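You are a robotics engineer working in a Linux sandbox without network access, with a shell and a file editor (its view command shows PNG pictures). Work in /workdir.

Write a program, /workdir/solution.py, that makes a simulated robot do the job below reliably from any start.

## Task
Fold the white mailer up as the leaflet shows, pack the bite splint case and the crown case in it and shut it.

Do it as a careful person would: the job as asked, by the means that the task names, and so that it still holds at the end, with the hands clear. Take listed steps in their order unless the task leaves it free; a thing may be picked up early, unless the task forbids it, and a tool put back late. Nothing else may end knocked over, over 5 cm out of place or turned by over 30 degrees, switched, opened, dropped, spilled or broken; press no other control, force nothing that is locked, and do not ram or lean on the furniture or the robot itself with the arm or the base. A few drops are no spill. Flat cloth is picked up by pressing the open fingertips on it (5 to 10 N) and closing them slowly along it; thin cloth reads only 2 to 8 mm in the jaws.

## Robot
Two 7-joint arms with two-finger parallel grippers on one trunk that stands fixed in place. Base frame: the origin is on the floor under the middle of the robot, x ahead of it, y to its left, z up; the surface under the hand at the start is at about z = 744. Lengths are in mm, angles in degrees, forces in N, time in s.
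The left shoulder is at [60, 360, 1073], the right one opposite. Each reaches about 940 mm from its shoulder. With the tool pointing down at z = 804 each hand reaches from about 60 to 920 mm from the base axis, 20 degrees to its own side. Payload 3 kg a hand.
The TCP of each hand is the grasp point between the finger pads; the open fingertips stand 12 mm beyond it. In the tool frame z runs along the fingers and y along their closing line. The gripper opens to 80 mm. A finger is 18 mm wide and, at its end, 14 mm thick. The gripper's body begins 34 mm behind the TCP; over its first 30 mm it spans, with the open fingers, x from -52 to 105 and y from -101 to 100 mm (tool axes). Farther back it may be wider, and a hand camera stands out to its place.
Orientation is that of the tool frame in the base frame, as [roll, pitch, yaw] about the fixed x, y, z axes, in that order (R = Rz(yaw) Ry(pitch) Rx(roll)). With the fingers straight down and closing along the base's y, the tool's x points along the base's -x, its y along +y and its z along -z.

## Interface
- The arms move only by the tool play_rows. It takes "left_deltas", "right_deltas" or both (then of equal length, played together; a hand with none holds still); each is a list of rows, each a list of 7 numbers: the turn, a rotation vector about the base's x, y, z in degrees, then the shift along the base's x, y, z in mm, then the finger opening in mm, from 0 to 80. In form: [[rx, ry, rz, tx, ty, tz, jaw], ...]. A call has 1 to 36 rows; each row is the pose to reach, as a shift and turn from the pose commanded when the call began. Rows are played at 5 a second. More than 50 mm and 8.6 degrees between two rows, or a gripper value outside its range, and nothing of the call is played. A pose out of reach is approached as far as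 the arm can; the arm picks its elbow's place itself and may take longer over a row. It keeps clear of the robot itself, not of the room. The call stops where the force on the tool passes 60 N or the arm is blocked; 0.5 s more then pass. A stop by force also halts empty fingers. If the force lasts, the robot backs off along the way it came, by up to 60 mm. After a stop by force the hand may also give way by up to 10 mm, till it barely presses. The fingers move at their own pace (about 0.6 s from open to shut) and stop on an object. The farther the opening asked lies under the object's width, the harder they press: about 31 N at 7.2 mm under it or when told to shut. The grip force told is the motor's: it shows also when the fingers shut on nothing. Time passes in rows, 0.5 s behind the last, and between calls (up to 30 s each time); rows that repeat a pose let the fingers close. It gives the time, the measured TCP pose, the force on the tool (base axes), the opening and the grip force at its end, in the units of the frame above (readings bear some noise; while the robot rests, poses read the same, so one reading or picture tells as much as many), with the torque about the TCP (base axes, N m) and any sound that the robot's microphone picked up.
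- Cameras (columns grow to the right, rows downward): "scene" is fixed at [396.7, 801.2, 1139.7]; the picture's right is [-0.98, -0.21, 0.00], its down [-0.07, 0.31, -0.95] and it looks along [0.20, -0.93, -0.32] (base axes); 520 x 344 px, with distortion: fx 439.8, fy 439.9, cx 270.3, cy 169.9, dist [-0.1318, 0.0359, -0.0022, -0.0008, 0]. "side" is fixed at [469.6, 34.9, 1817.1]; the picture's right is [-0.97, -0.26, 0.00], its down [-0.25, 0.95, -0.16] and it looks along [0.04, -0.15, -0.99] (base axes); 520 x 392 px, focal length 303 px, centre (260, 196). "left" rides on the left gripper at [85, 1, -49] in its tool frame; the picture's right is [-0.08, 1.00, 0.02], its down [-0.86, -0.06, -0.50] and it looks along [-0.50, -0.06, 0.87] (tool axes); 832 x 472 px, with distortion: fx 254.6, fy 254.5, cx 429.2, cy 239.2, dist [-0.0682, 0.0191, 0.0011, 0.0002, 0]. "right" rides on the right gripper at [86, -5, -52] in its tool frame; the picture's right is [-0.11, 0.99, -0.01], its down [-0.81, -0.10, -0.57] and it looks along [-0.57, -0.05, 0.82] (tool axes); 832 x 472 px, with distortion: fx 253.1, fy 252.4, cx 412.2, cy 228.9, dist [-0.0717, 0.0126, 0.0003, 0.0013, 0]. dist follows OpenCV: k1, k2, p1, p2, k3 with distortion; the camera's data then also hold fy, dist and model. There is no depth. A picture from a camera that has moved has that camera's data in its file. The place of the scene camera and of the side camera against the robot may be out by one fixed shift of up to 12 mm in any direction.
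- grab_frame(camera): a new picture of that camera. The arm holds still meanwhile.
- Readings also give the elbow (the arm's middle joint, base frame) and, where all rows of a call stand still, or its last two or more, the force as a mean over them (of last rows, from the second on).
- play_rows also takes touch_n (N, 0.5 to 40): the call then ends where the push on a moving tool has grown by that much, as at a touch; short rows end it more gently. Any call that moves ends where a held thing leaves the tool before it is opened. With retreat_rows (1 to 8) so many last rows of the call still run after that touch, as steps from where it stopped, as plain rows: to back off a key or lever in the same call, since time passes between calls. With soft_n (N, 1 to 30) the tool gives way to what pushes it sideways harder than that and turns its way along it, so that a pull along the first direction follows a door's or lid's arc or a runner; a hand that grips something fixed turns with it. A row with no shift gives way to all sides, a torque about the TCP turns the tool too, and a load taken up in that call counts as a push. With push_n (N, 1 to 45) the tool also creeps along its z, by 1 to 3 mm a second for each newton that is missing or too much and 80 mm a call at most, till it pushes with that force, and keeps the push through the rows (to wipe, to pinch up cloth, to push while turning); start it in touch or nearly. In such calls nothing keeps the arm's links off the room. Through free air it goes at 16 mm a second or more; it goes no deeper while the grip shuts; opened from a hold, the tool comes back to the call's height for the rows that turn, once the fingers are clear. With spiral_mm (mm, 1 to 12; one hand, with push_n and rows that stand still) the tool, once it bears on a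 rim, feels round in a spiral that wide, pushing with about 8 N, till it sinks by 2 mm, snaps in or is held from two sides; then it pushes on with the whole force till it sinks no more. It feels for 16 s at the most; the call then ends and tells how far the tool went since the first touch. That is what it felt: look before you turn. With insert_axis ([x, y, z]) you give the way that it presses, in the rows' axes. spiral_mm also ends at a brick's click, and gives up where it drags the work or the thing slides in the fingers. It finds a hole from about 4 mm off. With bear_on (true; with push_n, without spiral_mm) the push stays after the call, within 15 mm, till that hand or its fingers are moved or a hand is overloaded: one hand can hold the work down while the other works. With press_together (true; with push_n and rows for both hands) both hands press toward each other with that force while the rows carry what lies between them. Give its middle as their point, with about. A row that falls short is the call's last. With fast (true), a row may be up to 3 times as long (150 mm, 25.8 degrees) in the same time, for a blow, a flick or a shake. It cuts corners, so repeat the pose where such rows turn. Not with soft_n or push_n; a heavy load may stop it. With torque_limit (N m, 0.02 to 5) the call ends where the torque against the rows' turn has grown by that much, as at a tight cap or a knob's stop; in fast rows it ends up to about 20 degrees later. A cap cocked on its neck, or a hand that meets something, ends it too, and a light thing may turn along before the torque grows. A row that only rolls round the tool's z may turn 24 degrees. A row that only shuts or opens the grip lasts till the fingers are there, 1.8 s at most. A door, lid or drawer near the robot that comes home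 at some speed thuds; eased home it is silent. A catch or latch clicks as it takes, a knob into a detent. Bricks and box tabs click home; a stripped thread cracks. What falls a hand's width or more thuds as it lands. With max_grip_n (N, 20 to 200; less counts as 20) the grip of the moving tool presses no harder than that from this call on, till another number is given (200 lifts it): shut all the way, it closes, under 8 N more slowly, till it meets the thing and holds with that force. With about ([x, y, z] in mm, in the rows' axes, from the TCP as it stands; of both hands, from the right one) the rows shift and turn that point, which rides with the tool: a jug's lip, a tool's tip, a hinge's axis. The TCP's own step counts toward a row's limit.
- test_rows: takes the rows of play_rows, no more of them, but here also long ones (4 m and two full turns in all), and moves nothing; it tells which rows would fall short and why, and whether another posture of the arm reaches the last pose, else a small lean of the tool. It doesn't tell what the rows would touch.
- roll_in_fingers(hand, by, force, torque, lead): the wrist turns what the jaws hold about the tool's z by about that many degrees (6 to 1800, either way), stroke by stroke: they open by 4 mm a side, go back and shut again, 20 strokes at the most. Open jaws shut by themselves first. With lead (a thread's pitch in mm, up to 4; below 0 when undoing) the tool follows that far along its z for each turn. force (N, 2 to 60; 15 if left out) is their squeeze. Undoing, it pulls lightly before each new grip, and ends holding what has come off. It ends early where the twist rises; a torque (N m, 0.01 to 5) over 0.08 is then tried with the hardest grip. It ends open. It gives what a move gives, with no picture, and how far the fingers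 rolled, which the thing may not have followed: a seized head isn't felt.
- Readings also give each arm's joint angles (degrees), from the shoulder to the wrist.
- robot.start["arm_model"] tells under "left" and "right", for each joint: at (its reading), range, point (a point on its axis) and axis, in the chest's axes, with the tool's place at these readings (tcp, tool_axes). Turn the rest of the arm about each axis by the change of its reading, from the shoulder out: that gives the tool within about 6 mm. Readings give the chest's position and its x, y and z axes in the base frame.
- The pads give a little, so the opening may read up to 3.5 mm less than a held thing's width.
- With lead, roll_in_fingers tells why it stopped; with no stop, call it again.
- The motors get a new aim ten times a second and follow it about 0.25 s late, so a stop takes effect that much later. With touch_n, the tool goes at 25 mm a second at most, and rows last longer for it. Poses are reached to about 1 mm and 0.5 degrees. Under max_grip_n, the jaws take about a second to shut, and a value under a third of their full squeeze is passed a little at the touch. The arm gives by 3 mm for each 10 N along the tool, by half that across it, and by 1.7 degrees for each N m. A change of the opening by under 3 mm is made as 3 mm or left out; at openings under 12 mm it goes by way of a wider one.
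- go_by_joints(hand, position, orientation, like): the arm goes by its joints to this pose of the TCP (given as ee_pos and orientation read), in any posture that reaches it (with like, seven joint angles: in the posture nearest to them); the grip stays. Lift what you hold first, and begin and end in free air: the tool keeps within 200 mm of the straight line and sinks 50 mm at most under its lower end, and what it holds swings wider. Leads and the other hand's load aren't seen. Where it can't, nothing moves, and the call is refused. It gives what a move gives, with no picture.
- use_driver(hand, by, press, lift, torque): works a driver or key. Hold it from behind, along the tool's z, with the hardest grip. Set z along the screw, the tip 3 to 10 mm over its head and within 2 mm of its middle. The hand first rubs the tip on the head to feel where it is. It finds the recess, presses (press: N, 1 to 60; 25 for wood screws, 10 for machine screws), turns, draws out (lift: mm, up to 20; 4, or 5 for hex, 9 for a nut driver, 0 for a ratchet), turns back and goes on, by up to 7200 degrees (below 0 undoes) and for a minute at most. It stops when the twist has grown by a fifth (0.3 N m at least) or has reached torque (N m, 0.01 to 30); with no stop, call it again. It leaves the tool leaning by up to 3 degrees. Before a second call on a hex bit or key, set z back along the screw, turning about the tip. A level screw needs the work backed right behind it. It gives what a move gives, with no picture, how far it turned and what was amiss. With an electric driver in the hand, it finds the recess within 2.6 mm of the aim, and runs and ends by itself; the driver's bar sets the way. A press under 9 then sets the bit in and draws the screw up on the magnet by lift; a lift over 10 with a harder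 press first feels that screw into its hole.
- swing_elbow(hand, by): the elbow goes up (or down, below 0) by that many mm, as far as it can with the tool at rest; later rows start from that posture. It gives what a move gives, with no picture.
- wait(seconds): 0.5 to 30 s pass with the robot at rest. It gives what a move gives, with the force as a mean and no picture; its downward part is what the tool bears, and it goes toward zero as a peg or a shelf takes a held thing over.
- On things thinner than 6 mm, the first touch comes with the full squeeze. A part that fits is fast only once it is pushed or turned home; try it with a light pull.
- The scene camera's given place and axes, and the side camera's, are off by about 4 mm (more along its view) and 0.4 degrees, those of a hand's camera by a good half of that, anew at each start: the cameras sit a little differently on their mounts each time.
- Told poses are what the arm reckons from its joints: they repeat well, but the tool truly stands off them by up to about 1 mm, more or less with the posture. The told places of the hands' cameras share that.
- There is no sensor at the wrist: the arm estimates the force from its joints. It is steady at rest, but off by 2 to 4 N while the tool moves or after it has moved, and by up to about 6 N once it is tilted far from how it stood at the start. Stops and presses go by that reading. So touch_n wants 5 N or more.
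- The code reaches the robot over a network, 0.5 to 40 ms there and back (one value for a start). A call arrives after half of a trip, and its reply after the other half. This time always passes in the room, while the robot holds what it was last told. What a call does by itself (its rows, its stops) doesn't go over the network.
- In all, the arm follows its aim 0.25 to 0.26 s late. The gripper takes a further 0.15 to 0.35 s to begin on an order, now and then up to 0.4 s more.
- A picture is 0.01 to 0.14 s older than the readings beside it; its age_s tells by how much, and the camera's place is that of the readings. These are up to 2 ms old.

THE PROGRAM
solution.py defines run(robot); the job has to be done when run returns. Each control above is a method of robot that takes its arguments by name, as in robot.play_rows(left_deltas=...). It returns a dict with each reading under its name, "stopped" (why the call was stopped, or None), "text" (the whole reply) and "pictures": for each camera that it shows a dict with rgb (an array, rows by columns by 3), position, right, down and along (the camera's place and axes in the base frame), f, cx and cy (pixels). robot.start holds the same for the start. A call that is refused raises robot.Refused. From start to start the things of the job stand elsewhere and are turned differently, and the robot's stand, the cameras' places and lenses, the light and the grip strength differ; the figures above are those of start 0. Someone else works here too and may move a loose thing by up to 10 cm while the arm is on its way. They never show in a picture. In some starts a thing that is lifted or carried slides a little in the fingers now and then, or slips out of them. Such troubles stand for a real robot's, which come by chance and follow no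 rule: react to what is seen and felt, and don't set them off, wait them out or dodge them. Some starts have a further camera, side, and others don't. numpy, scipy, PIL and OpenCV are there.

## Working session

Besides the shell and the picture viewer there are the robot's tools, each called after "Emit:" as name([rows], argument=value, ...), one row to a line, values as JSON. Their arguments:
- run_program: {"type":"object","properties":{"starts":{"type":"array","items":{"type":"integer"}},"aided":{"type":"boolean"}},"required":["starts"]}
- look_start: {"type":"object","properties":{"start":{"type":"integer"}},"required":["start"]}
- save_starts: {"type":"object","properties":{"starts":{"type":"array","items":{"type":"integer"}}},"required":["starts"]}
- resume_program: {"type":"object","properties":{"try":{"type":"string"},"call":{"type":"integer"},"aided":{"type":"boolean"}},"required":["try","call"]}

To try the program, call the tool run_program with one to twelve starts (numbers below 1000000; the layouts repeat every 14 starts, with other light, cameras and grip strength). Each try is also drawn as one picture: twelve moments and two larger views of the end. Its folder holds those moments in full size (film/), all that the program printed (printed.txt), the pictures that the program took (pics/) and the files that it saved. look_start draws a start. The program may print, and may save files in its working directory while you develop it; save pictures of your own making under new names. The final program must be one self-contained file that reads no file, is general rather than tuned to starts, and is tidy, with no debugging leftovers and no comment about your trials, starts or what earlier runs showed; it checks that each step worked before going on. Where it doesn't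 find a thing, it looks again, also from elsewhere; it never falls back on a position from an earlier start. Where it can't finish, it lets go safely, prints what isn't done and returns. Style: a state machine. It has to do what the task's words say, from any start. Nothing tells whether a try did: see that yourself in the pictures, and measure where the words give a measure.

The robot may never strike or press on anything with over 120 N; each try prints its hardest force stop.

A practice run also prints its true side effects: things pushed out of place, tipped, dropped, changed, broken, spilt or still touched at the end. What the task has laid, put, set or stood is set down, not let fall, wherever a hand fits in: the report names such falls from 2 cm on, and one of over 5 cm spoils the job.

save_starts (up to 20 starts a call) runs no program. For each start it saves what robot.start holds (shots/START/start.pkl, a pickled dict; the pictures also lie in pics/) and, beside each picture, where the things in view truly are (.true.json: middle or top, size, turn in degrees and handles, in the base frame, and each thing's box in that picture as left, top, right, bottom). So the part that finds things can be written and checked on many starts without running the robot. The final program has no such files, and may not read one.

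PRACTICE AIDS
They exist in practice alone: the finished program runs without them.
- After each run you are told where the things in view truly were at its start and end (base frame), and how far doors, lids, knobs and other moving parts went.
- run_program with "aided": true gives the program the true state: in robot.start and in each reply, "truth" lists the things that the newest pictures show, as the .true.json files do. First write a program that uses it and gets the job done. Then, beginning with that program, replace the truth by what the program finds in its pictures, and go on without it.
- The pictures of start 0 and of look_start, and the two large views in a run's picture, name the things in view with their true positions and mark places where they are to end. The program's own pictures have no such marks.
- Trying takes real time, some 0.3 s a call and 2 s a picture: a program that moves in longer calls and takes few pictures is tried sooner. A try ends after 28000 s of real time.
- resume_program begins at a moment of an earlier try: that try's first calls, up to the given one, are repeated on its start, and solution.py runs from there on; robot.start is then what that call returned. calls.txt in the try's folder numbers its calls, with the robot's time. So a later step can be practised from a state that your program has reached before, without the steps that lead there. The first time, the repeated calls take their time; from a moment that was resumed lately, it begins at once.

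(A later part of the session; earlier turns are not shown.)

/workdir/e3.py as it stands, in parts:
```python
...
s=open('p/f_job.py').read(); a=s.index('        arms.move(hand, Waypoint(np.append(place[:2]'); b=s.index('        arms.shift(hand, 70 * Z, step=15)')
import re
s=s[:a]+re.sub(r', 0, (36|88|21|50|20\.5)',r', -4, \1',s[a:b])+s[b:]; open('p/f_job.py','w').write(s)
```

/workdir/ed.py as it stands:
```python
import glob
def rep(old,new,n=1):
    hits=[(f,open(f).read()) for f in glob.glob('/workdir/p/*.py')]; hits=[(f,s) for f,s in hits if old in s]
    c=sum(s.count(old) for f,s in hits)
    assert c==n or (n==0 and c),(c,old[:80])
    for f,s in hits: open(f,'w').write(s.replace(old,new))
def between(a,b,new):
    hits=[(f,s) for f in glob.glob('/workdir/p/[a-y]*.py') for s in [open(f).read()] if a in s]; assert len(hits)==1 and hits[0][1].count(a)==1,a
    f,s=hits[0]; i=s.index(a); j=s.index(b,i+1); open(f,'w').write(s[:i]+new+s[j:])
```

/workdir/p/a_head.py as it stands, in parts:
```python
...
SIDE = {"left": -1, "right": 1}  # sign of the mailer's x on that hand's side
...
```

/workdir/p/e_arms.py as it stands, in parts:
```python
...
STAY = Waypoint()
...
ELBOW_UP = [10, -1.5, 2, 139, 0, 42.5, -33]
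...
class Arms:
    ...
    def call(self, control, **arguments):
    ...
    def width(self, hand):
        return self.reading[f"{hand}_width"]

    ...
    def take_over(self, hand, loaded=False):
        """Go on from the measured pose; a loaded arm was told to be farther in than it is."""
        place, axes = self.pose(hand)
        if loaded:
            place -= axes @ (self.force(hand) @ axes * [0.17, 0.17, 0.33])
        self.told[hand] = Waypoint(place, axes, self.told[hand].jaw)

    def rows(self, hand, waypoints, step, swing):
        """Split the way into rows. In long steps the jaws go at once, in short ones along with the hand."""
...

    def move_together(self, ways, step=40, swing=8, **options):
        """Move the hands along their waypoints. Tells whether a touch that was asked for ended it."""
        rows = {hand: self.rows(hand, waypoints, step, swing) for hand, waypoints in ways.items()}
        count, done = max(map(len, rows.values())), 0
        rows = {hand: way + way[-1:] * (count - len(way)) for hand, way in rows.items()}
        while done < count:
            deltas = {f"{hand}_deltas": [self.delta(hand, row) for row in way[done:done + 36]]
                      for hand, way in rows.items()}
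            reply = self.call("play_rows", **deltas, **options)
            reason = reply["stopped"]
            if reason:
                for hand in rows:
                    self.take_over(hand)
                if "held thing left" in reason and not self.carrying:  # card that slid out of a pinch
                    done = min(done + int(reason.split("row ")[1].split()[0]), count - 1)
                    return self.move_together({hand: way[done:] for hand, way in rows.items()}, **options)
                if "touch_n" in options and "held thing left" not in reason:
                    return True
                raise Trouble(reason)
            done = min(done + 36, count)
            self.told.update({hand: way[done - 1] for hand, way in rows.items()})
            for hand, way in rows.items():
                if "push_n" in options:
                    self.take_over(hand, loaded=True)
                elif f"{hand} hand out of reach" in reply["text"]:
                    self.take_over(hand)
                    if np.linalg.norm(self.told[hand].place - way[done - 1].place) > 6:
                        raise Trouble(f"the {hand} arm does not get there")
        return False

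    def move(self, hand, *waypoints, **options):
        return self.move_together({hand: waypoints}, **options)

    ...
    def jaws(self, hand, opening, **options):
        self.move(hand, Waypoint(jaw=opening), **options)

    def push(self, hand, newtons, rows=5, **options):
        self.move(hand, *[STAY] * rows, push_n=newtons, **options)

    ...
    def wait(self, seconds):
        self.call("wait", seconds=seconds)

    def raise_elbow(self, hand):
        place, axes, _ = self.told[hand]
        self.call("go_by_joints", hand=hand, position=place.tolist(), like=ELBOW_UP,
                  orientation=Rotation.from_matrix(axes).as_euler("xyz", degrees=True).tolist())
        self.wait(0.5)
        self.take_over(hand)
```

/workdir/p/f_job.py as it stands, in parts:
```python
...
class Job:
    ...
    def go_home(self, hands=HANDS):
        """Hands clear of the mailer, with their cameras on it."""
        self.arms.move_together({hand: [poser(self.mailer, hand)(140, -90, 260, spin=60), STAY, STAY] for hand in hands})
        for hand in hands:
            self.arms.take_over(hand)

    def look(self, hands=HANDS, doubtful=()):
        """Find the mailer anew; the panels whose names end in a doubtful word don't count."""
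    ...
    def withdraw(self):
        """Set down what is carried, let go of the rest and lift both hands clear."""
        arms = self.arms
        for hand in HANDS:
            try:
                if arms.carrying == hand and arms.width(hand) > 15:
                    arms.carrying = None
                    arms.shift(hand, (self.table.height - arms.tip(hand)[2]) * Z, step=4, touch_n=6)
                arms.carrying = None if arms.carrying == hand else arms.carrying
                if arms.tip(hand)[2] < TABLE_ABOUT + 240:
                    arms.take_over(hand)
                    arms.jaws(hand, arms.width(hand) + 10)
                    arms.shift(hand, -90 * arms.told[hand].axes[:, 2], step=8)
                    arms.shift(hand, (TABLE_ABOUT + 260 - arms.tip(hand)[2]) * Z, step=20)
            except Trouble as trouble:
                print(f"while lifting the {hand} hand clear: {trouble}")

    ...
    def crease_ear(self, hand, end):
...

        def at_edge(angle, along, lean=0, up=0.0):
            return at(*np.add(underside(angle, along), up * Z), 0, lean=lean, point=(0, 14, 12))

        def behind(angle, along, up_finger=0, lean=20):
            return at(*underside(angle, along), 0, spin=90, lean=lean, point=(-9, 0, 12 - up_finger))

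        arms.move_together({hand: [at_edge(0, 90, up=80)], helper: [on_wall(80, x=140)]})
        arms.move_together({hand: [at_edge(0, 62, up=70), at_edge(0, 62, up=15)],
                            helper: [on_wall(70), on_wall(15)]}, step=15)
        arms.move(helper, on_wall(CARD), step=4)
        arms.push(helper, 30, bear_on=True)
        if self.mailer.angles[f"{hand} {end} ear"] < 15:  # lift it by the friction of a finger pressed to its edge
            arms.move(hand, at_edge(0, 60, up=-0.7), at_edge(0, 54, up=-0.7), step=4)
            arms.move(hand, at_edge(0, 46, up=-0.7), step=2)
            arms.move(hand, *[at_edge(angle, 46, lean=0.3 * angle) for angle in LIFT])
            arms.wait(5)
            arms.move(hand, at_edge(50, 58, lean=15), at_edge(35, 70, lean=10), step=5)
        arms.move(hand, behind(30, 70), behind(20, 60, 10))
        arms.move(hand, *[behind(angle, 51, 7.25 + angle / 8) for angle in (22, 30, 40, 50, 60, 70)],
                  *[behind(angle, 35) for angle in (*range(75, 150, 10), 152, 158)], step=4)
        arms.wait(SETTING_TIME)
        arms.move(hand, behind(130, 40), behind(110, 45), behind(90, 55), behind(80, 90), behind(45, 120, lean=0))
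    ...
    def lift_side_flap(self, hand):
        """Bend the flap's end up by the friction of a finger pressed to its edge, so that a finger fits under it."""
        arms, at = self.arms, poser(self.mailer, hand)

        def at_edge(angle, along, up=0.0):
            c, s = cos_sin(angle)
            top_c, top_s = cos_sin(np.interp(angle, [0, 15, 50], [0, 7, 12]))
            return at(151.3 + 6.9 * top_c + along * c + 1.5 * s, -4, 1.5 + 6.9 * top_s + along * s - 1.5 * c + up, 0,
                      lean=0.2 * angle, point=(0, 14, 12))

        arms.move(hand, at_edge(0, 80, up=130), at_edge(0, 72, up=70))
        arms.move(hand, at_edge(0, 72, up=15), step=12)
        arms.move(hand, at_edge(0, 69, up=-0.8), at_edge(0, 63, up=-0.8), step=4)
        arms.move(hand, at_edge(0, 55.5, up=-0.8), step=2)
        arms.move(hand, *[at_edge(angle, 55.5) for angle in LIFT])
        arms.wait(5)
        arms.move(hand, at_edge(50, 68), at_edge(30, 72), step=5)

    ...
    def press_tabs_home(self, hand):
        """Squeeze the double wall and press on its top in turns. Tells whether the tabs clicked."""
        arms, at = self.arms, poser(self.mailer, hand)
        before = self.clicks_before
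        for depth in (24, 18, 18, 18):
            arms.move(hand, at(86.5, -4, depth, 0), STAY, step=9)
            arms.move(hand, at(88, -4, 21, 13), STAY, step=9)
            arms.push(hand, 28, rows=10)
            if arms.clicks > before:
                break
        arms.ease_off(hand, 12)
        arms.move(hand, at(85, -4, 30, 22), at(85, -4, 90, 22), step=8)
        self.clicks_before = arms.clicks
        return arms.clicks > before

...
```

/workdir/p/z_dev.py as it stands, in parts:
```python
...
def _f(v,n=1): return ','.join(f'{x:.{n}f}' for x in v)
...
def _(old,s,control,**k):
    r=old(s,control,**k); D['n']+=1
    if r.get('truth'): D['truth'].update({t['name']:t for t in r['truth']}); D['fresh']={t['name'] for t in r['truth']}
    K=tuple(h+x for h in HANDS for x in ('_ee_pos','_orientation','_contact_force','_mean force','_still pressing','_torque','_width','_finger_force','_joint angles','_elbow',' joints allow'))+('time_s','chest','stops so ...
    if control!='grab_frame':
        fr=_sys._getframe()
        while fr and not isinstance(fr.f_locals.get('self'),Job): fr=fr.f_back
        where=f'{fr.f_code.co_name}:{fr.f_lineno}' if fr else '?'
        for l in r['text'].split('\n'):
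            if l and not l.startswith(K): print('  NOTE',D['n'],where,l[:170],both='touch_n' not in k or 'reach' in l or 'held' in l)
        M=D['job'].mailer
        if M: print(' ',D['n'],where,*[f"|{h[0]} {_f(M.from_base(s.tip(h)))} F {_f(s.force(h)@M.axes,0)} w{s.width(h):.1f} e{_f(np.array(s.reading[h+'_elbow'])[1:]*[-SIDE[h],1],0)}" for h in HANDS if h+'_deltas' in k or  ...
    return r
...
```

```bash
cd /workdir && ./lg 2
```

```text
#### 044_start3
 [survey 0 t0]
  case bite  err -1.3,-6.2 y-0 -2.8,1.2
  case crown err -6.4,0.7 y-2 -3.1,-6.1
  plan 102 590,30,738 from 574,277,738 -147 @-3.9,2.6,-2.8 y0.3 {'crown': '776,-176'}
  case crown err -6.2,0.9 y0 -3.5,-6.2 [survey 20 t34]
  case bite  err -1.1,-7.0 y0 -2.8,1.4
  case crown err -5.2,1.7 y1 -1.9,-4.9
  plan 82 590,30,738 from 574,277,738 -147 @-4.1,2.4,-2.8 y0.3 {} [survey 36 t70]
  plan 30 590,30,735 from 586,32,735 -90 @1.3,4.1,0.5 y-0.1 {} [calibrate 42 t75] [crease_ears 62 t116] .1215 .1245 .1365 .1470 .1550
  measure right back ear 104.0 95.3 [raise_front_wall 133 t315] .1380
  look 150 moved -0.5,4.4 -0.6 L 690 @0.5,0.7,0.4 y0.5 F=23
  look 165 moved -0.4,-3.3 0.0 L 1425 @0.3,0.0,0.4 y0.5 F=53 [raise_back_wall 165 t385]
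  look 168 moved 0.0,-0.1 -0.0 L 1190 @0.2,0.2,0.4 y0.5 F=53
  look 182 moved -1.8,-0.3 0.5 L 570 @0.1,1.4,0.4 y0.0 F=53 B=15
  look 192 moved -0.3,-0.4 0.1 L 535 @0.4,0.8,0.4 y-0.1 F=53 B=25
  look 203 moved 0.6,2.3 0.1 L 810 @-0.3,1.5,0.4 y-0.2 F=53 lid=-4
  NOTE 204 raise_back_wall:1014 right hand out of reach, row 1 (row 1: the arm would meet the other arm; short by 14.0 mm and 7.0 degrees)
raise back wall: the right arm does not get there [raise_back_wall 207 t481]
  look 210 moved -0.0,-5.6 -0.1 L 1085 @-0.3,1.0,0.4 y-0.0 F=53
  look 225 moved -0.9,2.8 -0.6 L 785 @-0.4,1.2,0.4 y-0.4 F=53 B=92 lid=-5
  NOTE 226 raise_back_wall:1014 right hand out of reach, row 1 (row 1: the arm would meet the other arm; short by 16.0 mm and 8.0 degrees)
raise back wall: the right arm does not get there [raise_back_wall 229 t526]
  look 232 moved 0.9,-4.8 0.4 L 1075 @-0.2,1.0,0.4 y0.2 F=53
  measure back wall 40.0 46.3
  look 247 moved -0.1,3.4 -0.6 L 715 @-0.2,1.6,0.4 y-0.2 F=53 B=92 lid=-5 [roll_first_side 253 t580]
  look 255 moved -0.2,0.3 -0.5 L 920 @0.0,1.3,0.4 y0.4 F=92 B=92
  NOTE 269 roll_over:1098 stopped in row 3 (left hand): the held thing left the tool .510
roll first side: the left inner wall is caught on something [roll_first_side 303 t703]
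  look 305 moved 0.0,0.0 0.0 L 90 @3.0,-3.4,0.4 y-0.1 F=54 Lo=51 Lt=39 Li=70
roll first side: the mailer is not where it was [roll_first_side 308 t712]
  look 310 moved 0.0,0.0 0.0 L 90 @3.0,-3.4,0.4 y-0.1 Lo=51 Lt=39 Li=70
roll first side: the mailer is not where it was
Not done: the step 'roll first side' and all that follows it. The mailer is not packed and shut.
END t713 Lo=51 Lt=39 Li=70 bite  -499,56,10 y-13 crown 212,230,9 y10

#### 044_start5
 [survey 0 t0]
  plan 151 590,30,749 from 615,46,749 -156 @1.7,0.4,-0.8 y-0.3 {} [survey 16 t32]
  plan 30 590,30,749 from 593,30,749 -90 @0.2,-2.1,-0.5 y-0.1 {} [calibrate 22 t38] [crease_ears 42 t79] .1245
  NOTE 51 crease_ear:934 stopped in row 5 (left hand): the arm was blocked (hand on something outside)
crease ears: stopped in row 5 (left hand): the arm was blocked (hand on something outside)
  NOTE 55 withdraw:757 stopped in row 1 (right hand): the force on the tool passed its limit at 69 N (the readings are from after the stop)
while lifting the right hand clear: stopped in row 1 (right hand): the force on the tool passed its limit at 69 N (the readings are from after the stop) [crease_ears 55 t103]
  look 58 moved -0.7,1.2 -0.0 L 1235 @-0.6,0.6,0.0 y0.2 LFe=8
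  NOTE 63 crease_ear:933 stopped in row 6 (left hand): the force on the tool passed its limit at 60 N (the readings are from after the stop)
crease ears: stopped in row 6 (left hand): the force on the tool passed its limit at 60 N (the readings are from after the stop) [crease_ears 69 t129]
  look 72 moved 0.2,0.4 -0.3 L 1225 @0.3,0.2,0.0 y0.5 LFe=10 .1315 .1430 .1515 .1540
  measure left back ear 88.0 95.6 [raise_front_wall 140 t328] .1240
  look 157 moved 0.7,1.9 -0.3 L 655 @-0.3,-0.3,0.0 y-0.1 F=25
  look 172 moved 0.1,1.0 0.2 L 1255 @0.2,0.7,0.0 y0.7 F=54 [raise_back_wall 172 t398]
  look 175 moved 0.3,0.6 0.0 L 1055 @-0.2,0.1,0.0 y0.7 F=54
  look 189 moved -0.9,-0.2 0.8 L 530 @-0.3,-0.7,0.0 y-0.1 F=54 B=15
  look 199 moved -0.7,-0.9 0.4 L 510 @0.4,-0.8,0.0 y-0.5 F=54 B=24
  look 210 moved -0.9,2.3 -0.3 L 765 @0.3,-2.1,0.0 y0.9 F=54 lid=-5
  NOTE 211 raise_back_wall:1014 right hand out of reach, row 1 (row 1: the arm would meet the other arm; short by 7.0 mm and 3.0 degrees)
raise back wall: the right arm does not get there [raise_back_wall 214 t497]
  look 217 moved 0.2,-1.8 0.9 L 1040 @0.1,-0.4,0.0 y-0.0 F=53
  look 232 moved -0.5,1.5 -0.9 L 810 @0.7,-0.9,0.0 y0.9 F=53
  NOTE 233 raise_back_wall:1014 right hand out of reach, row 1 (row 1: the arm would meet the other arm; short by 4.0 mm and 2.0 degrees)
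raise back wall: the right arm does not get there [raise_back_wall 236 t543]
  look 239 moved 0.2,-1.4 0.5 L 1100 @0.5,-0.4,0.0 y0.4 F=53
  look 254 moved -0.5,2.4 -0.6 L 760 @0.0,-0.9,0.0 y1.0 F=53 lid=-2
  NOTE 255 raise_back_wall:1014 right hand out of reach, row 2 (row 2: the arm would meet the other arm; short by 13.0 mm and 6.0 degrees)
raise back wall: the right arm does not get there
Not done: the step 'raise back wall' and all that follows it. The mailer is not packed and shut.
END t589 F=53 bite  392,4,11 y-10 crown -305,80,10 y-21
```

```bash
cd /workdir && ./tr 45 64 044_start5 | grep -v measure; ./tr 73 82 044_start5; echo; ./tr 247 275 044_start3 | cut -c1-175
```

```text
  46 crease_ear:927 |l -190.1,-84.8,79.1 F 1,0,1 w0.0 e236,1353 |r 131.3,-88.7,82.6 F -0,0,-0 w24.0 e288,1353 |  @-0.2,0.8,0.0 y0.2
  47 crease_ear:928 |l -161.4,-84.5,14.8 F -0,1,1 w0.0 e191,1311 |r 35.7,-88.5,17.8 F -1,0,-1 w24.0 e248,1297 |  @-0.2,0.8,0.0 y0.2
  48 crease_ear:930 |r 36.1,-88.4,6.0 F -0,0,1 w24.0 e246,1289 |  @-0.2,0.8,0.0 y0.2
  49 crease_ear:931 |r 35.0,-87.4,4.8 F 10,-7,28 w24.0 e245,1288 |  @-0.2,0.8,0.0 y0.2
  50 crease_ear:933 |l -155.1,-84.6,0.6 F -4,-2,4 w0.0 e211,1310 |r 35.0,-87.4,4.8 F 10,-7,27 w24.0 e245,1288 |  @-0.2,0.8,0.0 y0.2
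  51 crease_ear:934 |l -150.7,-84.4,0.5 F -4,1,0 w0.0 e222,1312 |r 35.0,-87.4,4.8 F 11,-7,28 w24.0 e245,1288 |  @-1.2,0.8,0.0 y0.2
  52 withdraw:757 |l -155.9,-84.5,0.6 F -10,-1,2 w8.8 e223,1312 |r 35.0,-87.3,4.8 F 11,-7,28 w24.0 e245,1288 |  @-0.2,1.8,0.0 y0.2
  53 withdraw:758 |l -150.2,-84.5,90.4 F -1,-0,-1 w10.0 e265,1361 |r 34.9,-87.3,4.8 F 11,-7,28 w24.0 e245,1288 | LFe=8 @-0.2,1.8,0.0 y0.2
  54 withdraw:759 |l -151.0,-84.8,256.1 F 0,-1,-2 w10.0 e369,1396 |r 34.9,-87.2,4.8 F 10,-7,27 w24.0 e245,1287 | LFe=8 @-1.2,1.8,0.0 y0.2
  55 withdraw:757 |r 34.5,-87.2,5.1 F -0,1,1 w34.0 e244,1288 | LFe=8 @-1.2,1.8,0.0 y0.2
while lifting the right hand clear: stopped in row 1 (right hand): the force on the tool passed its limit at 69 N (the readings are from after the stop); the commanded pose is now the measur
== crease_ears call 55 t103
  56 go_home:713 |l -139.7,-89.7,260.0 F -1,0,0 w10.0 e371,1396 |r 139.8,-90.0,259.6 F -2,-0,-1 w24.0 e331,1394 | LFe=8 @-1.2,1.8,0.0 y0.2
  look 58 moved -0.7,1.2 -0.0 L 1235 @-0.6,0.6,0.0 y0.2 LFe=8
  59 crease_ear:927 |l -189.3,-83.6,80.0 F -0,0,1 w0.0 e264,1359 |r 132.0,-88.1,82.7 F -1,0,-1 w24.0 e281,1353 | LFe=8 @-0.6,0.6,0.0 y0.2
  60 crease_ear:928 |l -161.4,-83.7,14.5 F -0,-0,0 w0.0 e224,1320 |r 35.8,-87.9,17.7 F 0,0,-0 w24.0 e232,1298 | LFe=8 @-0.6,0.6,0.0 y0.2
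  61 crease_ear:930 |r 36.2,-87.7,5.5 F -0,2,1 w24.0 e230,1290 | LFe=8 @-0.6,0.6,0.0 y0.2
  62 crease_ear:931 |r 35.4,-87.1,4.9 F 11,-8,30 w24.2 e231,1288 | LFe=8 @-0.6,0.6,0.0 y0.2
  63 crease_ear:933 |l -159.3,-84.3,0.5 F -1,1,0 w8.2 e239,1316 | LFe=8 @-0.6,0.6,0.0 y0.2
  64 withdraw:757 |l -159.8,-84.6,0.6 F -2,1,1 w17.8 e239,1316 | LFe=8 @-0.6,0.6,0.0 y0.2
  73 crease_ear:927 |l -189.8,-84.3,79.8 F 1,1,0 w0.0 e274,1360 |r 131.7,-88.5,82.3 F -1,0,0 w24.0 e292,1353 | LFe=10 @0.3,0.2,0.0 y0.5
  74 crease_ear:928 |l -161.0,-84.3,15.0 F -0,1,1 w0.0 e231,1322 |r 35.8,-88.4,17.2 F 1,-1,-0 w24.0 e241,1297 | LFe=10 @0.3,0.2,0.0 y0.5
  75 crease_ear:930 |r 36.7,-88.6,5.1 F -0,2,2 w24.0 e240,1289 | LFe=10 @0.3,0.2,0.0 y0.5
  76 crease_ear:931 |r 35.4,-87.3,4.9 F 10,-7,28 w24.2 e238,1288 | LFe=10 @-0.7,1.2,0.0 y0.5
  77 crease_ear:933 |l -152.8,-84.8,0.8 F -2,-1,2 w0.0 e228,1313 |r 35.3,-87.3,4.9 F 11,-6,28 w24.2 e238,1288 | LFe=10 @-0.7,1.2,0.0 y0.5
  78 crease_ear:934 |l -149.1,-84.8,0.6 F -13,-2,2 w0.0 e241,1315 |r 35.3,-87.3,4.9 F 10,-6,28 w24.2 e238,1288 | LFe=10 @-0.7,1.2,0.0 y0.5
  79 crease_ear:935 |l -129.1,-84.5,32.8 F -0,-0,-2 w0.0 e293,1334 |r 35.3,-87.2,4.9 F 10,-6,28 w24.2 e238,1288 | LFe=54 @-0.7,1.2,0.0 y0.5
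  80 crease_ear:936 |l -129.3,-84.5,32.8 F -1,-0,-2 w0.0 e293,1334 |r 35.2,-87.2,4.9 F 10,-6,28 w24.2 e238,1288 | LFe=53 @-0.7,2.2,0.0 y0.5
  81 crease_ear:937 |l -157.0,-84.6,38.3 F 2,0,-1 w0.0 e292,1341 |r 35.2,-87.2,4.9 F 9,-6,28 w24.2 e238,1288 | LFe=28 @-0.7,2.2,0.0 y0.5
  82 crease_ear:938 |l -146.9,-84.4,8.3 F 0,-0,1 w0.0 e368,1311 |r 35.2,-87.1,4.9 F 10,-6,29 w24.2 e238,1288 | LFe=28 @-0.7,2.2,0.0 y0.5

  248 raise_back_wall:1014 |l -84.1,14.4,29.9 F 2,1,16 w2.9 e194,1291 |r 138.9,-42.5,70.2 F 1,-1,0 w0.0 e353,1317 | B=92 @-0.2,1.6,0.4 y-0.2
  249 raise_back_wall:1015 |l -84.1,14.4,29.9 F 2,-0,17 w2.9 e194,1291 |r 139.0,-42.1,34.1 F 1,-1,1 w0.0 e347,1297 | B=92 @-0.2,1.6,0.4 y-0.2
  250 raise_back_wall:1016 |l -84.1,14.4,29.9 F 1,1,16 w2.9 e194,1291 |r 138.5,-1.3,8.2 F 1,3,8 w0.0 e346,1265 | B=92 @-0.2,1.6,0.4 y-0.2
  251 raise_back_wall:1017 |l -84.0,14.3,29.9 F 2,2,15 w2.9 e194,1291 |r 135.4,0.7,4.7 F 3,-4,35 w0.0 e350,1260 | F=92 B=92 @-0.1,0.6,0.4 y-0.2
  252 let_ear_go:996 |l -84.1,13.1,29.8 F 1,1,-0 w16.0 e194,1292 |r 135.2,1.1,4.6 F 3,-3,34 w0.0 e350,1260 | F=92 B=92 @-0.1,0.6,0.4 y-0.2
  253 let_ear_go:997 |l -85.2,12.9,112.8 F 2,1,1 w16.0 e199,1330 |r 135.0,1.0,4.5 F 2,-3,34 w0.0 e350,1261 | lid=-2 @-0.2,1.6,0.4 y-0.2
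== roll_first_side call 253 t580
  254 go_home:713 |l -141.3,-92.6,259.4 F 2,1,0 w16.0 e421,1391 |r 135.0,1.2,4.5 F 2,-3,34 w0.0 e350,1261 | F=92 B=92 @-0.2,1.6,0.4 y-0.2
  look 255 moved -0.2,0.3 -0.5 L 920 @0.0,1.3,0.4 y0.4 F=92 B=92
  256 lift_side_flap:1063 |l -244.0,-3.6,69.9 F 1,0,1 w0.0 e231,1325 |r 135.2,2.2,4.5 F 1,-3,34 w0.0 e350,1261 | F=92 B=92 @0.0,1.3,0.4 y0.4
  257 lift_side_flap:1064 |l -243.6,-4.0,14.6 F 1,-0,4 w0.0 e202,1286 |r 135.2,2.2,4.5 F 2,-3,34 w0.0 e350,1261 | F=92 B=92 @0.0,1.3,0.4 y0.4
  258 lift_side_flap:1065 |l -236.9,-3.6,0.5 F -5,-2,7 w0.0 e186,1271 |r 135.2,2.2,4.5 F 2,-2,34 w0.0 e350,1261 | F=92 B=92 @0.0,1.3,0.4 y0.4
  259 lift_side_flap:1066 |l -232.1,-3.2,0.3 F -11,-3,6 w0.0 e184,1270 |r 135.2,2.2,4.5 F 2,-2,34 w0.0 e350,1261 | F=92 B=92 @0.0,1.3,0.4 y0.4
  260 lift_side_flap:1067 |l -211.2,-3.0,43.5 F -4,-2,6 w0.0 e208,1303 |r 135.9,3.0,4.3 F 3,-2,35 w0.0 e350,1261 | RFe=98 RBe=98 Lt=16 Li=29 @2.0,1.4,0.4 y0.4
  261 lift_side_flap:1068 |l -211.1,-2.9,43.6 F -4,-2,6 w0.0 e208,1303 |r 135.8,3.0,4.3 F 3,-2,34 w0.0 e350,1261 | RFe=98 RBe=98 Lt=16 Li=30 @2.0,1.4,0.4 y0.4
  262 lift_side_flap:1069 |l -234.0,-3.6,35.4 F 3,1,0 w0.0 e202,1296 |r 135.7,3.0,4.3 F 2,-2,34 w0.0 e350,1261 | F=92 B=92 RFe=99 RBe=98 Lt=4 Li=13 @2.0,1.4,0.4 y0.4
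  263 roll_over:1090 |l -237.2,-3.4,9.3 F 2,1,2 w0.0 e207,1275 |r 135.6,3.0,4.3 F 3,-3,35 w0.0 e350,1261 | F=92 B=92 RFe=99 RBe=98 Lt=4 Li=13 @2.0,1.4,0.4 y0.4
  264 roll_over:1091 |l -137.4,-3.7,74.3 F 0,-1,5 w60.3 e199,1312 |r 135.5,3.1,4.3 F 2,-2,34 w0.0 e350,1260 | RFe=100 RBe=100 Lo=56 Lt=19 Li=55 @3.0,1.4,0.4 y0.4
  265 roll_over:1091 |l -96.5,-3.7,70.3 F -2,0,4 w60.1 e187,1305 |r 135.5,3.2,4.4 F 2,-1,35 w0.0 e349,1261 | Lw=-3 RFe=100 RBe=100 Lo=81 Lt=18 Li=57 @3.0,1.4,0.4 y0.4
  266 roll_over:1098 |l -61.5,-3.5,62.3 F 0,1,5 w65.7 e172,1295 |r 135.5,3.5,4.4 F 2,-1,34 w0.0 e349,1261 | F=92 Lw=-4 RFe=100 RBe=100 Lt=19 Li=67 @3.0,1.4,0.4 y0.4
  267 roll_over:1098 |l -66.6,-3.4,35.6 F 3,0,3 w49.1 e152,1276 |r 135.5,3.3,4.5 F 2,-1,34 w0.0 e349,1261 | F=92 B=92 RFe=100 RBe=100 Lt=19 Li=108 @3.0,1.4,0.4 y0.4
  268 roll_over:1098 |l -75.6,-3.2,28.9 F 6,0,3 w24.1 e120,1255 |r 135.1,3.5,4.3 F 0,-1,34 w0.0 e349,1261 | RFe=100 RBe=100 Lt=19 Li=137 @3.0,1.4,0.4 y0.4
  NOTE 269 roll_over:1098 stopped in row 3 (left hand): the held thing left the tool; the commanded pose is now the measured one
  269 roll_over:1098 |l -82.3,-3.7,27.2 F 4,1,-0 w13.2 e110,1246 |r 134.7,3.4,4.4 F -0,-1,34 w0.0 e348,1261 | Lw=-2 RFe=100 RBe=100 Lt=54 Li=122 @2.0,1.4,0.4 y0.4
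  270 roll_over:1098 |l -83.2,-3.9,27.1 F 5,3,-1 w13.4 e112,1248 |r 134.7,3.4,4.4 F -1,-1,34 w0.0 e348,1261 | Lw=-2 RFe=100 RBe=100 Lt=54 Li=123 @2.0,1.4,0.4 y0.4
  271 press_tabs_home:1107 |l -83.4,-3.7,26.6 F 10,1,6 w8.6 e110,1246 |r 134.4,3.3,4.5 F -1,-0,34 w0.0 e348,1261 | Lw=-2 RFe=100 RBe=100 Lt=57 Li=123 @1.0,1.4,0.4 y0.4
  272 press_tabs_home:1108 |l -85.9,-3.2,23.2 F 9,2,6 w13.2 e110,1245 |r 134.3,3.3,4.6 F -1,-1,34 w0.0 e348,1261 | Lw=-2 RFe=100 RBe=99 Lt=59 Li=120 @1.0,1.4,0.4 y0.4
  273 press_tabs_home:1109 |l -85.3,-2.8,22.0 F 7,-6,26 w12.8 e110,1244 |r 134.4,3.2,4.7 F -1,0,34 w0.0 e348,1261 | RFe=99 RBe=99 Lt=69 Li=111 @1.0,1.4,0.4 y0.4
  274 press_tabs_home:1107 |l -85.1,-3.4,22.3 F 10,4,16 w9.0 e110,1244 |r 134.2,3.3,4.7 F -1,-1,34 w0.0 e348,1261 | RFe=98 RBe=98 Lt=69 Li=111 @0.0,1.3,0.4 y0.4
  275 press_tabs_home:1108 |l -87.0,-4.7,22.3 F 8,2,9 w13.2 e109,1244 |r 134.2,3.3,4.7 F -1,-1,34 w0.0 e348,1261 | RFe=98 RBe=98 Lt=68 Li=111 @0.0,1.3,0.4 y0.4
```

```bash
cd /workdir && f() { sed -E 's/\|r 13[0-9][^|]*//; s/ R[FB]e=[0-9]+//g; s/ e[0-9]+,[0-9]+//g; s/press_tabs_home/pth/'; }; ./tr 276 300 044_start3 | f | cut -c1-150; echo; ./tr 249 256 043 | f | cut -c1-150;  ./tr 280 290 043 | sed -E 's/\|l -8[0-9][^|]*//; s/ e[0-9]+,[0-9]+//g' | cut -c1-150
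```

```text
  276 pth:1109 |l -86.7,-4.2,22.0 F 6,-3,28 w13.2 | Lt=69 Li=110 @0.0,1.3,0.4 y0.4
  277 pth:1107 |l -86.0,-4.8,22.6 F 7,1,14 w9.0 | Lt=69 Li=111 @-1.0,1.3,0.4 y0.4
  278 pth:1108 |l -87.7,-5.4,22.6 F 7,4,8 w13.2 | Lt=69 Li=111 @-1.0,1.3,0.4 y0.4
  279 pth:1109 |l -87.4,-4.7,22.2 F 5,-4,30 w13.2 | Lt=70 Li=110 @-1.0,1.3,0.4 y0.4
  280 pth:1107 |l -86.5,-5.1,22.3 F 5,1,12 w9.0 | Lt=70 Li=110 @-2.0,1.3,0.4 y0.4
  281 pth:1108 |l -88.0,-5.8,22.3 F 6,1,7 w13.2 | Lt=69 Li=110 @-2.0,1.3,0.4 y0.4
  282 pth:1109 |l -87.8,-5.0,22.0 F 3,-6,27 w13.2 | Lt=71 Li=108 @-2.0,1.3,0.4 y0.4
  283 pth:1112 |l -88.6,-6.1,22.8 F 7,3,1 w13.4 | Lt=68 Li=112 @-2.0,1.3,0.4 y0.4
  284 pth:1113 |l -86.2,-5.3,90.3 F 2,1,-0 w22.3 | Lo=52 Lt=40 Li=73 @-2.0,1.3,0.4 y0.4
  285 go_home:713 |l -141.1,-91.4,260.0 F 1,1,1 w22.3 | @-2.0,1.3,0.4 y0.4
  look 286 moved -2.8,-0.3 0.5 L 510 @0.9,1.6,0.4 y-0.1
  287 lift_side_flap:1063 |l -244.1,-3.9,69.0 F -0,0,1 w0.0 | Lo=52 Lt=40 Li=73 @0.9,1.6,0.4 y-0.1
  288 lift_side_flap:1064 |l -244.0,-3.9,14.8 F 1,-0,1 w0.0 | Lo=52 Lt=40 Li=73 @0.9,1.6,0.4 y-0.1
  289 lift_side_flap:1065 |l -236.0,-3.7,0.6 F -2,-0,4 w0.0 | Lo=52 Lt=40 Li=73 @0.9,1.6,0.4 y-0.1
  290 lift_side_flap:1066 |l -229.1,-3.6,0.5 F -4,-2,7 w0.0 | Lo=52 Lt=40 Li=73 @0.9,1.6,0.4 y-0.1
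  291 lift_side_flap:1067 |l -209.0,-3.6,42.0 F -0,1,2 w0.0 | Lo=52 Lt=40 Li=73 @0.9,1.6,0.4 y-0.1
  292 lift_side_flap:1068 |l -209.0,-3.5,42.0 F -0,1,2 w0.0 | Lo=52 Lt=40 Li=73 @0.9,1.6,0.4 y-0.1
  293 lift_side_flap:1069 |l -235.1,-4.0,36.1 F 2,1,1 w0.0 | Lo=52 Lt=40 Li=73 @0.9,1.6,0.4 y-0.1
  294 roll_over:1090 |l -238.3,-3.4,9.8 F 2,2,1 w0.0 | Lo=52 Lt=40 Li=73 @0.9,1.6,0.4 y-0.1
  295 roll_over:1091 |l -137.9,-3.5,73.9 F 0,1,2 w60.1 | Lo=52 Lt=40 Li=73 @0.9,1.6,0.4 y-0.1
  296 roll_over:1091 |l -97.5,-3.2,69.8 F -2,1,4 w60.1 | Lo=54 Lt=40 Li=73 @0.9,1.6,0.4 y-0.1
  297 roll_over:1098 |l -66.9,-2.4,75.7 F -8,-8,39 w65.1 | Lo=80 Lt=40 Li=72 @1.9,2.6,0.4 y-0.1
roll first side: the left inner wall is caught on something
  298 withdraw:757 |l -67.5,-1.6,76.8 F -1,-1,5 w75.0 | Lo=76 Lt=40 Li=72 @1.9,2.6,0.4 y-0.1
  299 withdraw:758 |l -97.2,-3.4,144.4 F 4,2,2 w75.0 | Lo=52 Lt=40 Li=72 @2.9,1.6,0.4 y-0.1
  300 withdraw:759 |l -98.2,-3.5,269.6 F 1,-1,2 w75.0 | Li=72 @2.9,1.6,0.4 y-0.1

  249 roll_over:1100 |l -61.9,-4.1,61.3 F -0,1,4 w65.5 | F=87 Lt=54 Li=30 @4.6,-0.8,0.4 y-1.0
  250 roll_over:1100 |l -66.4,-4.3,34.2 F 2,-1,4 w48.9 | F=87 B=88 Lo=87 Lt=87 Li=40 @4.6,-0.8,0.4 y-1.0
  251 roll_over:1100 |l -77.3,-4.0,27.7 F 6,-2,3 w24.4 | F=87 B=88 Lt=95 Li=67 @4.6,-0.8,0.4 y-1.0
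  252 roll_over:1100 |l -80.0,-4.1,29.6 F 9,-3,9 w15.3 |r 129.3,1.1,3.1 F -3,2,19 w0.0 | F=86 Lt=76 Li=94 @2.6,-0.8,0.4 y-1.0
  253 pth:1109 |l -83.6,-3.5,29.6 F 8,-3,18 w9.0 |r 129.1,1.2,3.3 F -3,2,19 w0.0 | F=85 Lt=70 Li=110 @1.6,-0.8,0.4 y-1.0
  NOTE 254 pth:1110 heard: click, click
  254 pth:1110 |l -86.1,-4.0,20.5 F 6,-1,2 w13.4 |r 128.4,1.2,3.4 F -4,1,20 w0.0 | F=85 B=86 Lt=81 Li=100 @0.6,-0.8,0.4 y-1.0
  255 pth:1111 |l -86.0,-3.2,19.4 F -1,-8,28 w13.0 |r 128.5,1.0,3.4 F -4,3,19 w0.0 | F=85 B=86 @0.6,-0.8,0.4 y-1.0
  256 pth:1114 |l -86.2,-4.2,19.5 F 6,-0,0 w13.4 |r 128.4,1.1,3.4 F -4,1,20 w0.0 | F=85 B=86 @0.6,-0.8,0.4 y-1.0
  280 roll_over:1100 |r 67.8,-3.9,35.4 F 1,2,3 w48.7 | F=87 Rt=15 Ri=111 @-0.3,-0.1,0.4 y2.4
  281 roll_over:1100 |r 78.3,-3.8,28.8 F -1,-1,2 w22.5 | F=87 Rt=22 Ri=136 @-0.3,-0.1,0.4 y2.4
  NOTE 282 roll_over:1100 stopped in row 3 (right hand): the held thing left the tool; the commanded pose is now the measured one
  282 roll_over:1100 |r 83.6,-4.0,28.1 F -1,1,0 w13.4 | F=87 Rt=47 Ri=126 @0.7,0.0,0.4 y1.4
  283 roll_over:1100 |r 83.7,-4.2,28.0 F -0,1,2 w13.2 | F=87 Rt=48 Ri=125 @0.7,0.0,0.4 y1.4
  284 press_tabs_home:1109 |r 85.8,-4.3,27.3 F -1,-1,8 w8.8 | F=87 Rt=58 Ri=122 @0.7,0.0,0.4 y1.4
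  285 press_tabs_home:1110 |r 86.5,-4.2,23.1 F -1,0,5 w13.0 | F=87 Rt=58 Ri=120 @0.7,0.0,0.4 y1.4
  286 press_tabs_home:1111 |r 86.0,-3.7,21.7 F 2,-6,29 w12.8 | F=87 Rt=70 Ri=108 @0.7,0.0,0.4 y1.4
  287 press_tabs_home:1109 |r 86.5,-4.1,21.8 F -2,1,13 w9.2 | F=87 Rt=71 Ri=109 @0.7,0.0,0.4 y1.4
  288 press_tabs_home:1110 |r 88.2,-5.0,22.0 F -4,1,7 w13.2 | F=87 Rt=69 Ri=110 @1.7,0.1,0.4 y1.4
  NOTE 289 press_tabs_home:1111 heard: click, click
  289 press_tabs_home:1111 |r 87.1,-4.6,19.7 F -1,-4,28 w13.2 |  @1.7,0.1,0.4 y1.4
  290 press_tabs_home:1114 |r 89.4,-5.8,20.0 F -3,0,2 w13.4 |  @1.7,0.1,0.4 y1.4
```

```bash
cd /workdir && cat > e4.py <<'EOF'
from ed import *
rep("def move_together(self, ways, step=40, swing=8, **options):","def move_together(self, ways, step=40, swing=8, patience=3, **options):")
between('''                if "held thing left" in reason and not self.carrying''','''                if "touch_n" in options''','''                harmless = "held thing left" in reason or "blocked" in reason and "touch_n" not in options
                if harmless and patience and not self.carrying:  # card slid out of a pinch, or resisted as it should
                    done = min(done + int(reason.split("row ")[1].split()[0]), count - 1)
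                    rest = {hand: way[done:] for hand, way in rows.items()}
                    return self.move_together(rest, patience=patience - 1, **options)
''')
rep('''        for hand in hands:
            self.arms.take_over(hand)

    def look(''','''        for hand in hands:
            self.arms.raise_elbow(hand)

    def look(''')
rep('''        place, axes, _ = self.told[hand]
        self.call("go_by_joints", hand=hand, position=place.tolist(), like=ELBOW_UP,
                  orientation=Rotation.from_matrix(axes).as_euler("xyz", degrees=True).tolist())
        self.wait(0.5)
''','''        """Undo the twist that the arm gathers over time; it would lead the elbow down or toward the other arm."""
        place, axes, _ = self.told[hand]
        if np.abs(np.subtract(self.reading[f"{hand}_joint angles"], ELBOW_UP)[[0, 2]]).max() > 25:
            self.call("go_by_joints", hand=hand, position=place.tolist(), like=ELBOW_UP,
                      orientation=Rotation.from_matrix(axes).as_euler("xyz", degrees=True).tolist())
            self.wait(0.5)
''')
rep("for depth in (24, 18, 18, 18):","for depth, force in ((24, 34), (18, 42), (18, 45), (18, 45)):")
rep("arms.push(hand, 28, rows=10)","arms.push(hand, force, rows=10)")
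rep("[at_edge(0, 62, up=70), at_edge(0, 62, up=15)]","[at_edge(0, 62, up=70), at_edge(0, 58, up=15)]")
rep("arms.move(hand, at_edge(0, 60, up=-0.7), at_edge(0, 54, up=-0.7), step=4)\n            arms.move(hand, at_edge(0, 46, up=-0.7), step=2)","arms.move(hand, at_edge(0, 55, up=-0.7), STAY, at_edge(0, 46, up=-0.7), step=3)")
rep("""        arms.move(hand, at_edge(0, 69, up=-0.8), at_edge(0, 63, up=-0.8), step=4)
        arms.move(hand, at_edge(0, 55.5, up=-0.8), step=2)""","""        arms.move(hand, at_edge(0, 66, up=-0.8), STAY, at_edge(0, 55.5, up=-0.8), step=3)""")
rep('''                    arms.jaws(hand, arms.width(hand) + 10)
''','''                    if arms.width(hand) > arms.told[hand].jaw + 1:
                        arms.jaws(hand, arms.width(hand) + 10)
''')
rep('''e{_f(np.array(s.reading[h+'_elbow'])[1:]*[-SIDE[h],1],0)}"''','''e{_f(np.array(s.reading[h+'_elbow'])[1:]*[-SIDE[h],1],0)} j{_f(np.array(s.reading[h+'_joint angles'])[[0,2]],0)}"''')
rep("if h+'_deltas' in k or control=='wait'","if h+'_deltas' in k or k.get('hand')==h or control=='wait' and k['seconds']>1")
EOF
python3 e4.py && ./mk resume=044_start3:165 && echo ok
```

```text
ok
```

Emit:
resume_program(try="044_start3", call=165, aided=true)

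```text
start 3: the program ran to its end; ended at 961 s after 267 calls; force stops 0; side effects: none; picture: runs/045_start3/film.png
truly, at the start (base frame, mm): white mailer middle [579.0, 277.0, 737.0], turned -147.0 degrees; bite splint case middle [619.0, 537.0, 745.0], turned -104.0 degrees; white mailer inside top [581.0, 274.0, 738.0], turned -147.0 degrees; crown case middle [827.0, -56.0, 744.0], turned -171.0 degrees; steriliser box middle [518.0, 888.0, 768.0], turned 1.0 degrees
truly, at the end (base frame, mm): white mailer middle [568.0, 40.0, 737.0], turned -93.0 degrees; bite splint case middle [567.0, 80.0, 748.0], turned 176.0 degrees; white mailer inside top [572.0, 40.0, 738.0], turned -93.0 degrees; crown case middle [565.0, 13.0, 747.0], turned 177.0 degrees; white mailer tuck flap middle [508.0, 43.0, 853.0], turned to 57.6 degrees (shut 90.0, open 0.0); white mailer right lid wing middle [560.0, -35.0, 813.0], turned to 95.2 degrees (shut 90.0, open 0.0); white mailer left lid wing middle [569.0, 115.0, 813.0], turned to 94.9 degrees (shut 90.0, open 0.0); white mailer right wall top middle [563.0, -45.0, 800.0], turned to 89.6 degrees (shut 90.0, open 0.0); white mailer left wall top middle [573.0, 125.0, 800.0], turned to 91.4 degrees (shut 90.0, open 0.0); white mailer lid middle [579.0, 39.0, 832.0], turned to 53.5 degrees (shut 90.0, open 0.0); white mailer right front ear middle [532.0, -43.0, 766.0], turned to 89.7 degrees (shut 90.0, open 0.0); white mailer left front ear middle [542.0, 127.0, 766.0], turned to 89.5 degrees (shut 90.0, open 0.0); white mailer right outer wall middle [562.0, -48.0, 768.0], turned to 89.6 degrees (shut 90.0, open 0.0); white mailer left outer wall middle [573.0, 128.0, 768.0], turned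 to 89.6 degrees (shut 90.0, open 0.0); white mailer right inner wall middle [563.0, -41.0, 769.0], turned to 89.8 degrees (shut 90.0, open 0.0); white mailer left inner wall middle [572.0, 121.0, 768.0], turned to 88.0 degrees (shut 90.0, open 0.0)
truly, parts that move: white mailer back wall turns from 90 (shut) to 0 (open) degrees: -0 at the start, -0 to 90.9 on the way, 90.8 at the end; white mailer right back ear turns from 90 (shut) to 0 (open) degrees: 0 at the start, 0 to 160 on the way, 89.7 at the end; white mailer right outer wall turns from 90 (shut) to 0 (open) degrees: -0 at the start, -0.7 to 90.5 on the way, 89.6 at the end; white mailer front wall turns from 90 (shut) to 0 (open) degrees: 0 at the start, 0 to 92.4 on the way, 90.6 at the end; white mailer lid turns from 90 (shut) to 0 (open) degrees: -0 at the start, -1.6 to 86.4 on the way, 53.5 at the end; white mailer right wall top turns from 90 (shut) to 0 (open) degrees: -0 at the start, -0.4 to 91.3 on the way, 89.6 at the end; white mailer left back ear turns from 90 (shut) to 0 (open) degrees: 0 at the start, 0 to 161 on the way, 89.5 at the end; white mailer left outer wall turns from 90 (shut) to 0 (open) degrees: -0 at the start, -0 to 90.5 on the way, 89.6 at the end
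```

```bash
cd /workdir && ./lg 1; grep -E "go_home|stand_aside" runs/045*/trace.txt | sed -E 's/ F [^e]*e/ e/g; s/\| .*//' | head -24
```

```text
#### 045_start3
 [raise_back_wall 165 t385]
  look 166 moved 0.0,0.0 0.0 L None @0.3,0.0,0.4 y0.5 F=53
raise back wall: the robot refused: it found no way there; nothing moved [raise_back_wall 166 t386]
  look 173 moved -0.0,-0.5 0.0 L 1180 @0.3,0.5,0.4 y0.5 F=53
  look 187 moved -2.2,0.9 0.4 L 530 @0.5,1.6,0.4 y0.1 F=53 B=16
  look 199 moved -0.6,-0.1 0.1 L 495 @1.2,1.7,0.4 y-0.1 F=53 B=25
  look 210 moved 1.4,1.8 -0.3 L 840 @-0.2,0.9,0.4 y0.2 F=53 lid=-2 [roll_first_side 216 t501]
  look 218 moved -1.6,0.3 -0.2 L 1025 @1.3,1.6,0.4 y0.4 F=92
  NOTE 237 press_tabs_home:1112 heard: click, click [roll_second_side 241 t563] .1665 .1070
  NOTE 263 roll_over:1101 stopped in row 4 (right hand): the held thing left the tool
  NOTE 275 press_tabs_home:1111 heard: click, click [pack 280 t645] .1580
  case bite  None [pack 309 t690] .1620 [pack 332 t726] .1575 [crease_wings 335 t728] .1570
  look 358 moved -0.2,2.1 -0.5 L 1570 @0.2,0.7,0.4 y-0.1 Lw=95 [crease_tuck_flap 375 t821]
  look 378 moved -0.3,1.6 0.3 L 1670 @0.4,1.0,0.4 y0.6 Lw=95 Rw=95 Li=88 [shut 399 t879]
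  look 402 moved -0.0,2.4 -0.6 L 1640 @-0.5,0.6,0.4 y0.1 tuck=47 Lw=95 Rw=95 Li=88 [inspect 419 t930]
  look 423 moved -4.0,2.7 -2.1 L 1200 @0.3,1.8,0.4 y0.3 lid=54 tuck=58 Lw=95 Rw=95 Li=88
  measure lid 65.0 53.5
inspect: the lid has sprung open [inspect 423 t941]
  look 427 moved 0.2,0.1 -0.1 L 1060 @0.1,1.7,0.4 y0.3 lid=54 tuck=58 Lw=95 Rw=95 Li=88
  measure lid 65.0 53.5
inspect: the lid has sprung open [inspect 427 t951]
  look 431 moved -0.1,-0.2 -0.1 L 985 @0.2,1.9,0.4 y0.4 lid=54 tuck=58 Lw=95 Rw=95 Li=88
  measure lid 64.0 53.5
inspect: the lid has sprung open
Not done: the step 'inspect' and all that follows it. The mailer is not packed and shut.
END t961 lid=54 tuck=58 Lw=95 Rw=95 Li=88 bite  -40,-1,13 y-1 crown 27,1,12 y0

  166 go_home:717 |l -139.6,-89.8,259.8 e435,1386 j-100,126 |r 140.3,-90.1,260.7 e422,1379 j-77,111 
  167 go_home:717 |l -139.7,-89.9,259.8 e435,1386 j-100,126 |r 140.2,-90.2,260.7 e422,1379 j-77,111 
  168 go_home:719 |l -140.3,-89.8,259.4 e346,1399 j17,7 
  169 go_home:719 
  170 go_home:719 |r 139.6,-90.3,259.9 e330,1397 j20,12 
  171 go_home:719 
  186 go_home:717 |l -140.2,-90.2,260.1 e356,1399 j27,-2 |r 173.7,3.4,2.9 e281,1286 j16,6 
  196 go_home:717 |l -140.1,-90.2,259.8 e370,1399 j38,-14 |r 174.9,1.5,3.0 e282,1286 j16,6 
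  197 go_home:719 |l -140.2,-90.0,259.5 e351,1399 j21,3 |r 174.9,1.5,3.0 e282,1286 j16,6 
  198 go_home:719 |r 174.9,1.6,3.0 e282,1286 j16,6 
  209 go_home:717 |l -83.5,19.4,31.1 e233,1297 j36,-9 |r 140.0,-91.0,259.7 e327,1396 j18,14 
  217 go_home:717 |l -140.8,-93.1,258.3 e361,1399 j31,-7 |r 135.7,2.5,5.4 e271,1280 j18,8 
  242 go_home:717 |l -143.6,-92.3,253.7 e361,1399 j31,-7 |r 141.4,-91.1,258.1 e324,1396 j12,20 
  249 go_home:717 |l -82.4,-13.7,66.2 e263,1328 j29,-3 |r 139.5,-90.7,260.6 e325,1396 j12,20 
  281 go_home:717 |l -139.4,-90.4,260.5 e363,1399 j32,-8 |r 144.5,-92.9,249.7 e326,1396 j16,15 
  310 go_home:717 |l -140.2,-90.1,259.8 e368,1399 j36,-12 |r 140.0,-89.8,260.6 e330,1396 j20,12 
  311 go_home:719 |l -139.9,-90.1,259.8 e351,1399 j21,3 
  312 go_home:719 
  333 go_home:717 |l -140.6,-90.0,260.7 e351,1399 j21,3 |r 139.9,-90.4,260.1 e334,1397 j29,3 
  336 go_home:717 |l -139.9,-89.5,259.6 e351,1399 j21,3 |r 140.1,-89.3,260.0 e334,1396 j29,3 
  351 stand_aside:1205 |l -269.8,-20.3,220.4 e352,1393 j5,2 |r 83.7,-32.2,35.8 e219,1304 j41,-9 
  356 go_home:717 |l -139.6,-90.0,259.8 e343,1399 j14,10 |r 140.3,-91.0,257.9 e330,1396 j22,10 
  371 stand_aside:1205 |l -84.4,-33.2,35.6 e271,1315 j25,-3 |r 270.7,-20.1,220.1 e340,1391 j6,9 
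  376 go_home:717 |l -140.0,-89.8,259.4 e331,1398 j4,20 |r 139.4,-90.3,259.6 e326,1396 j15,17 
```

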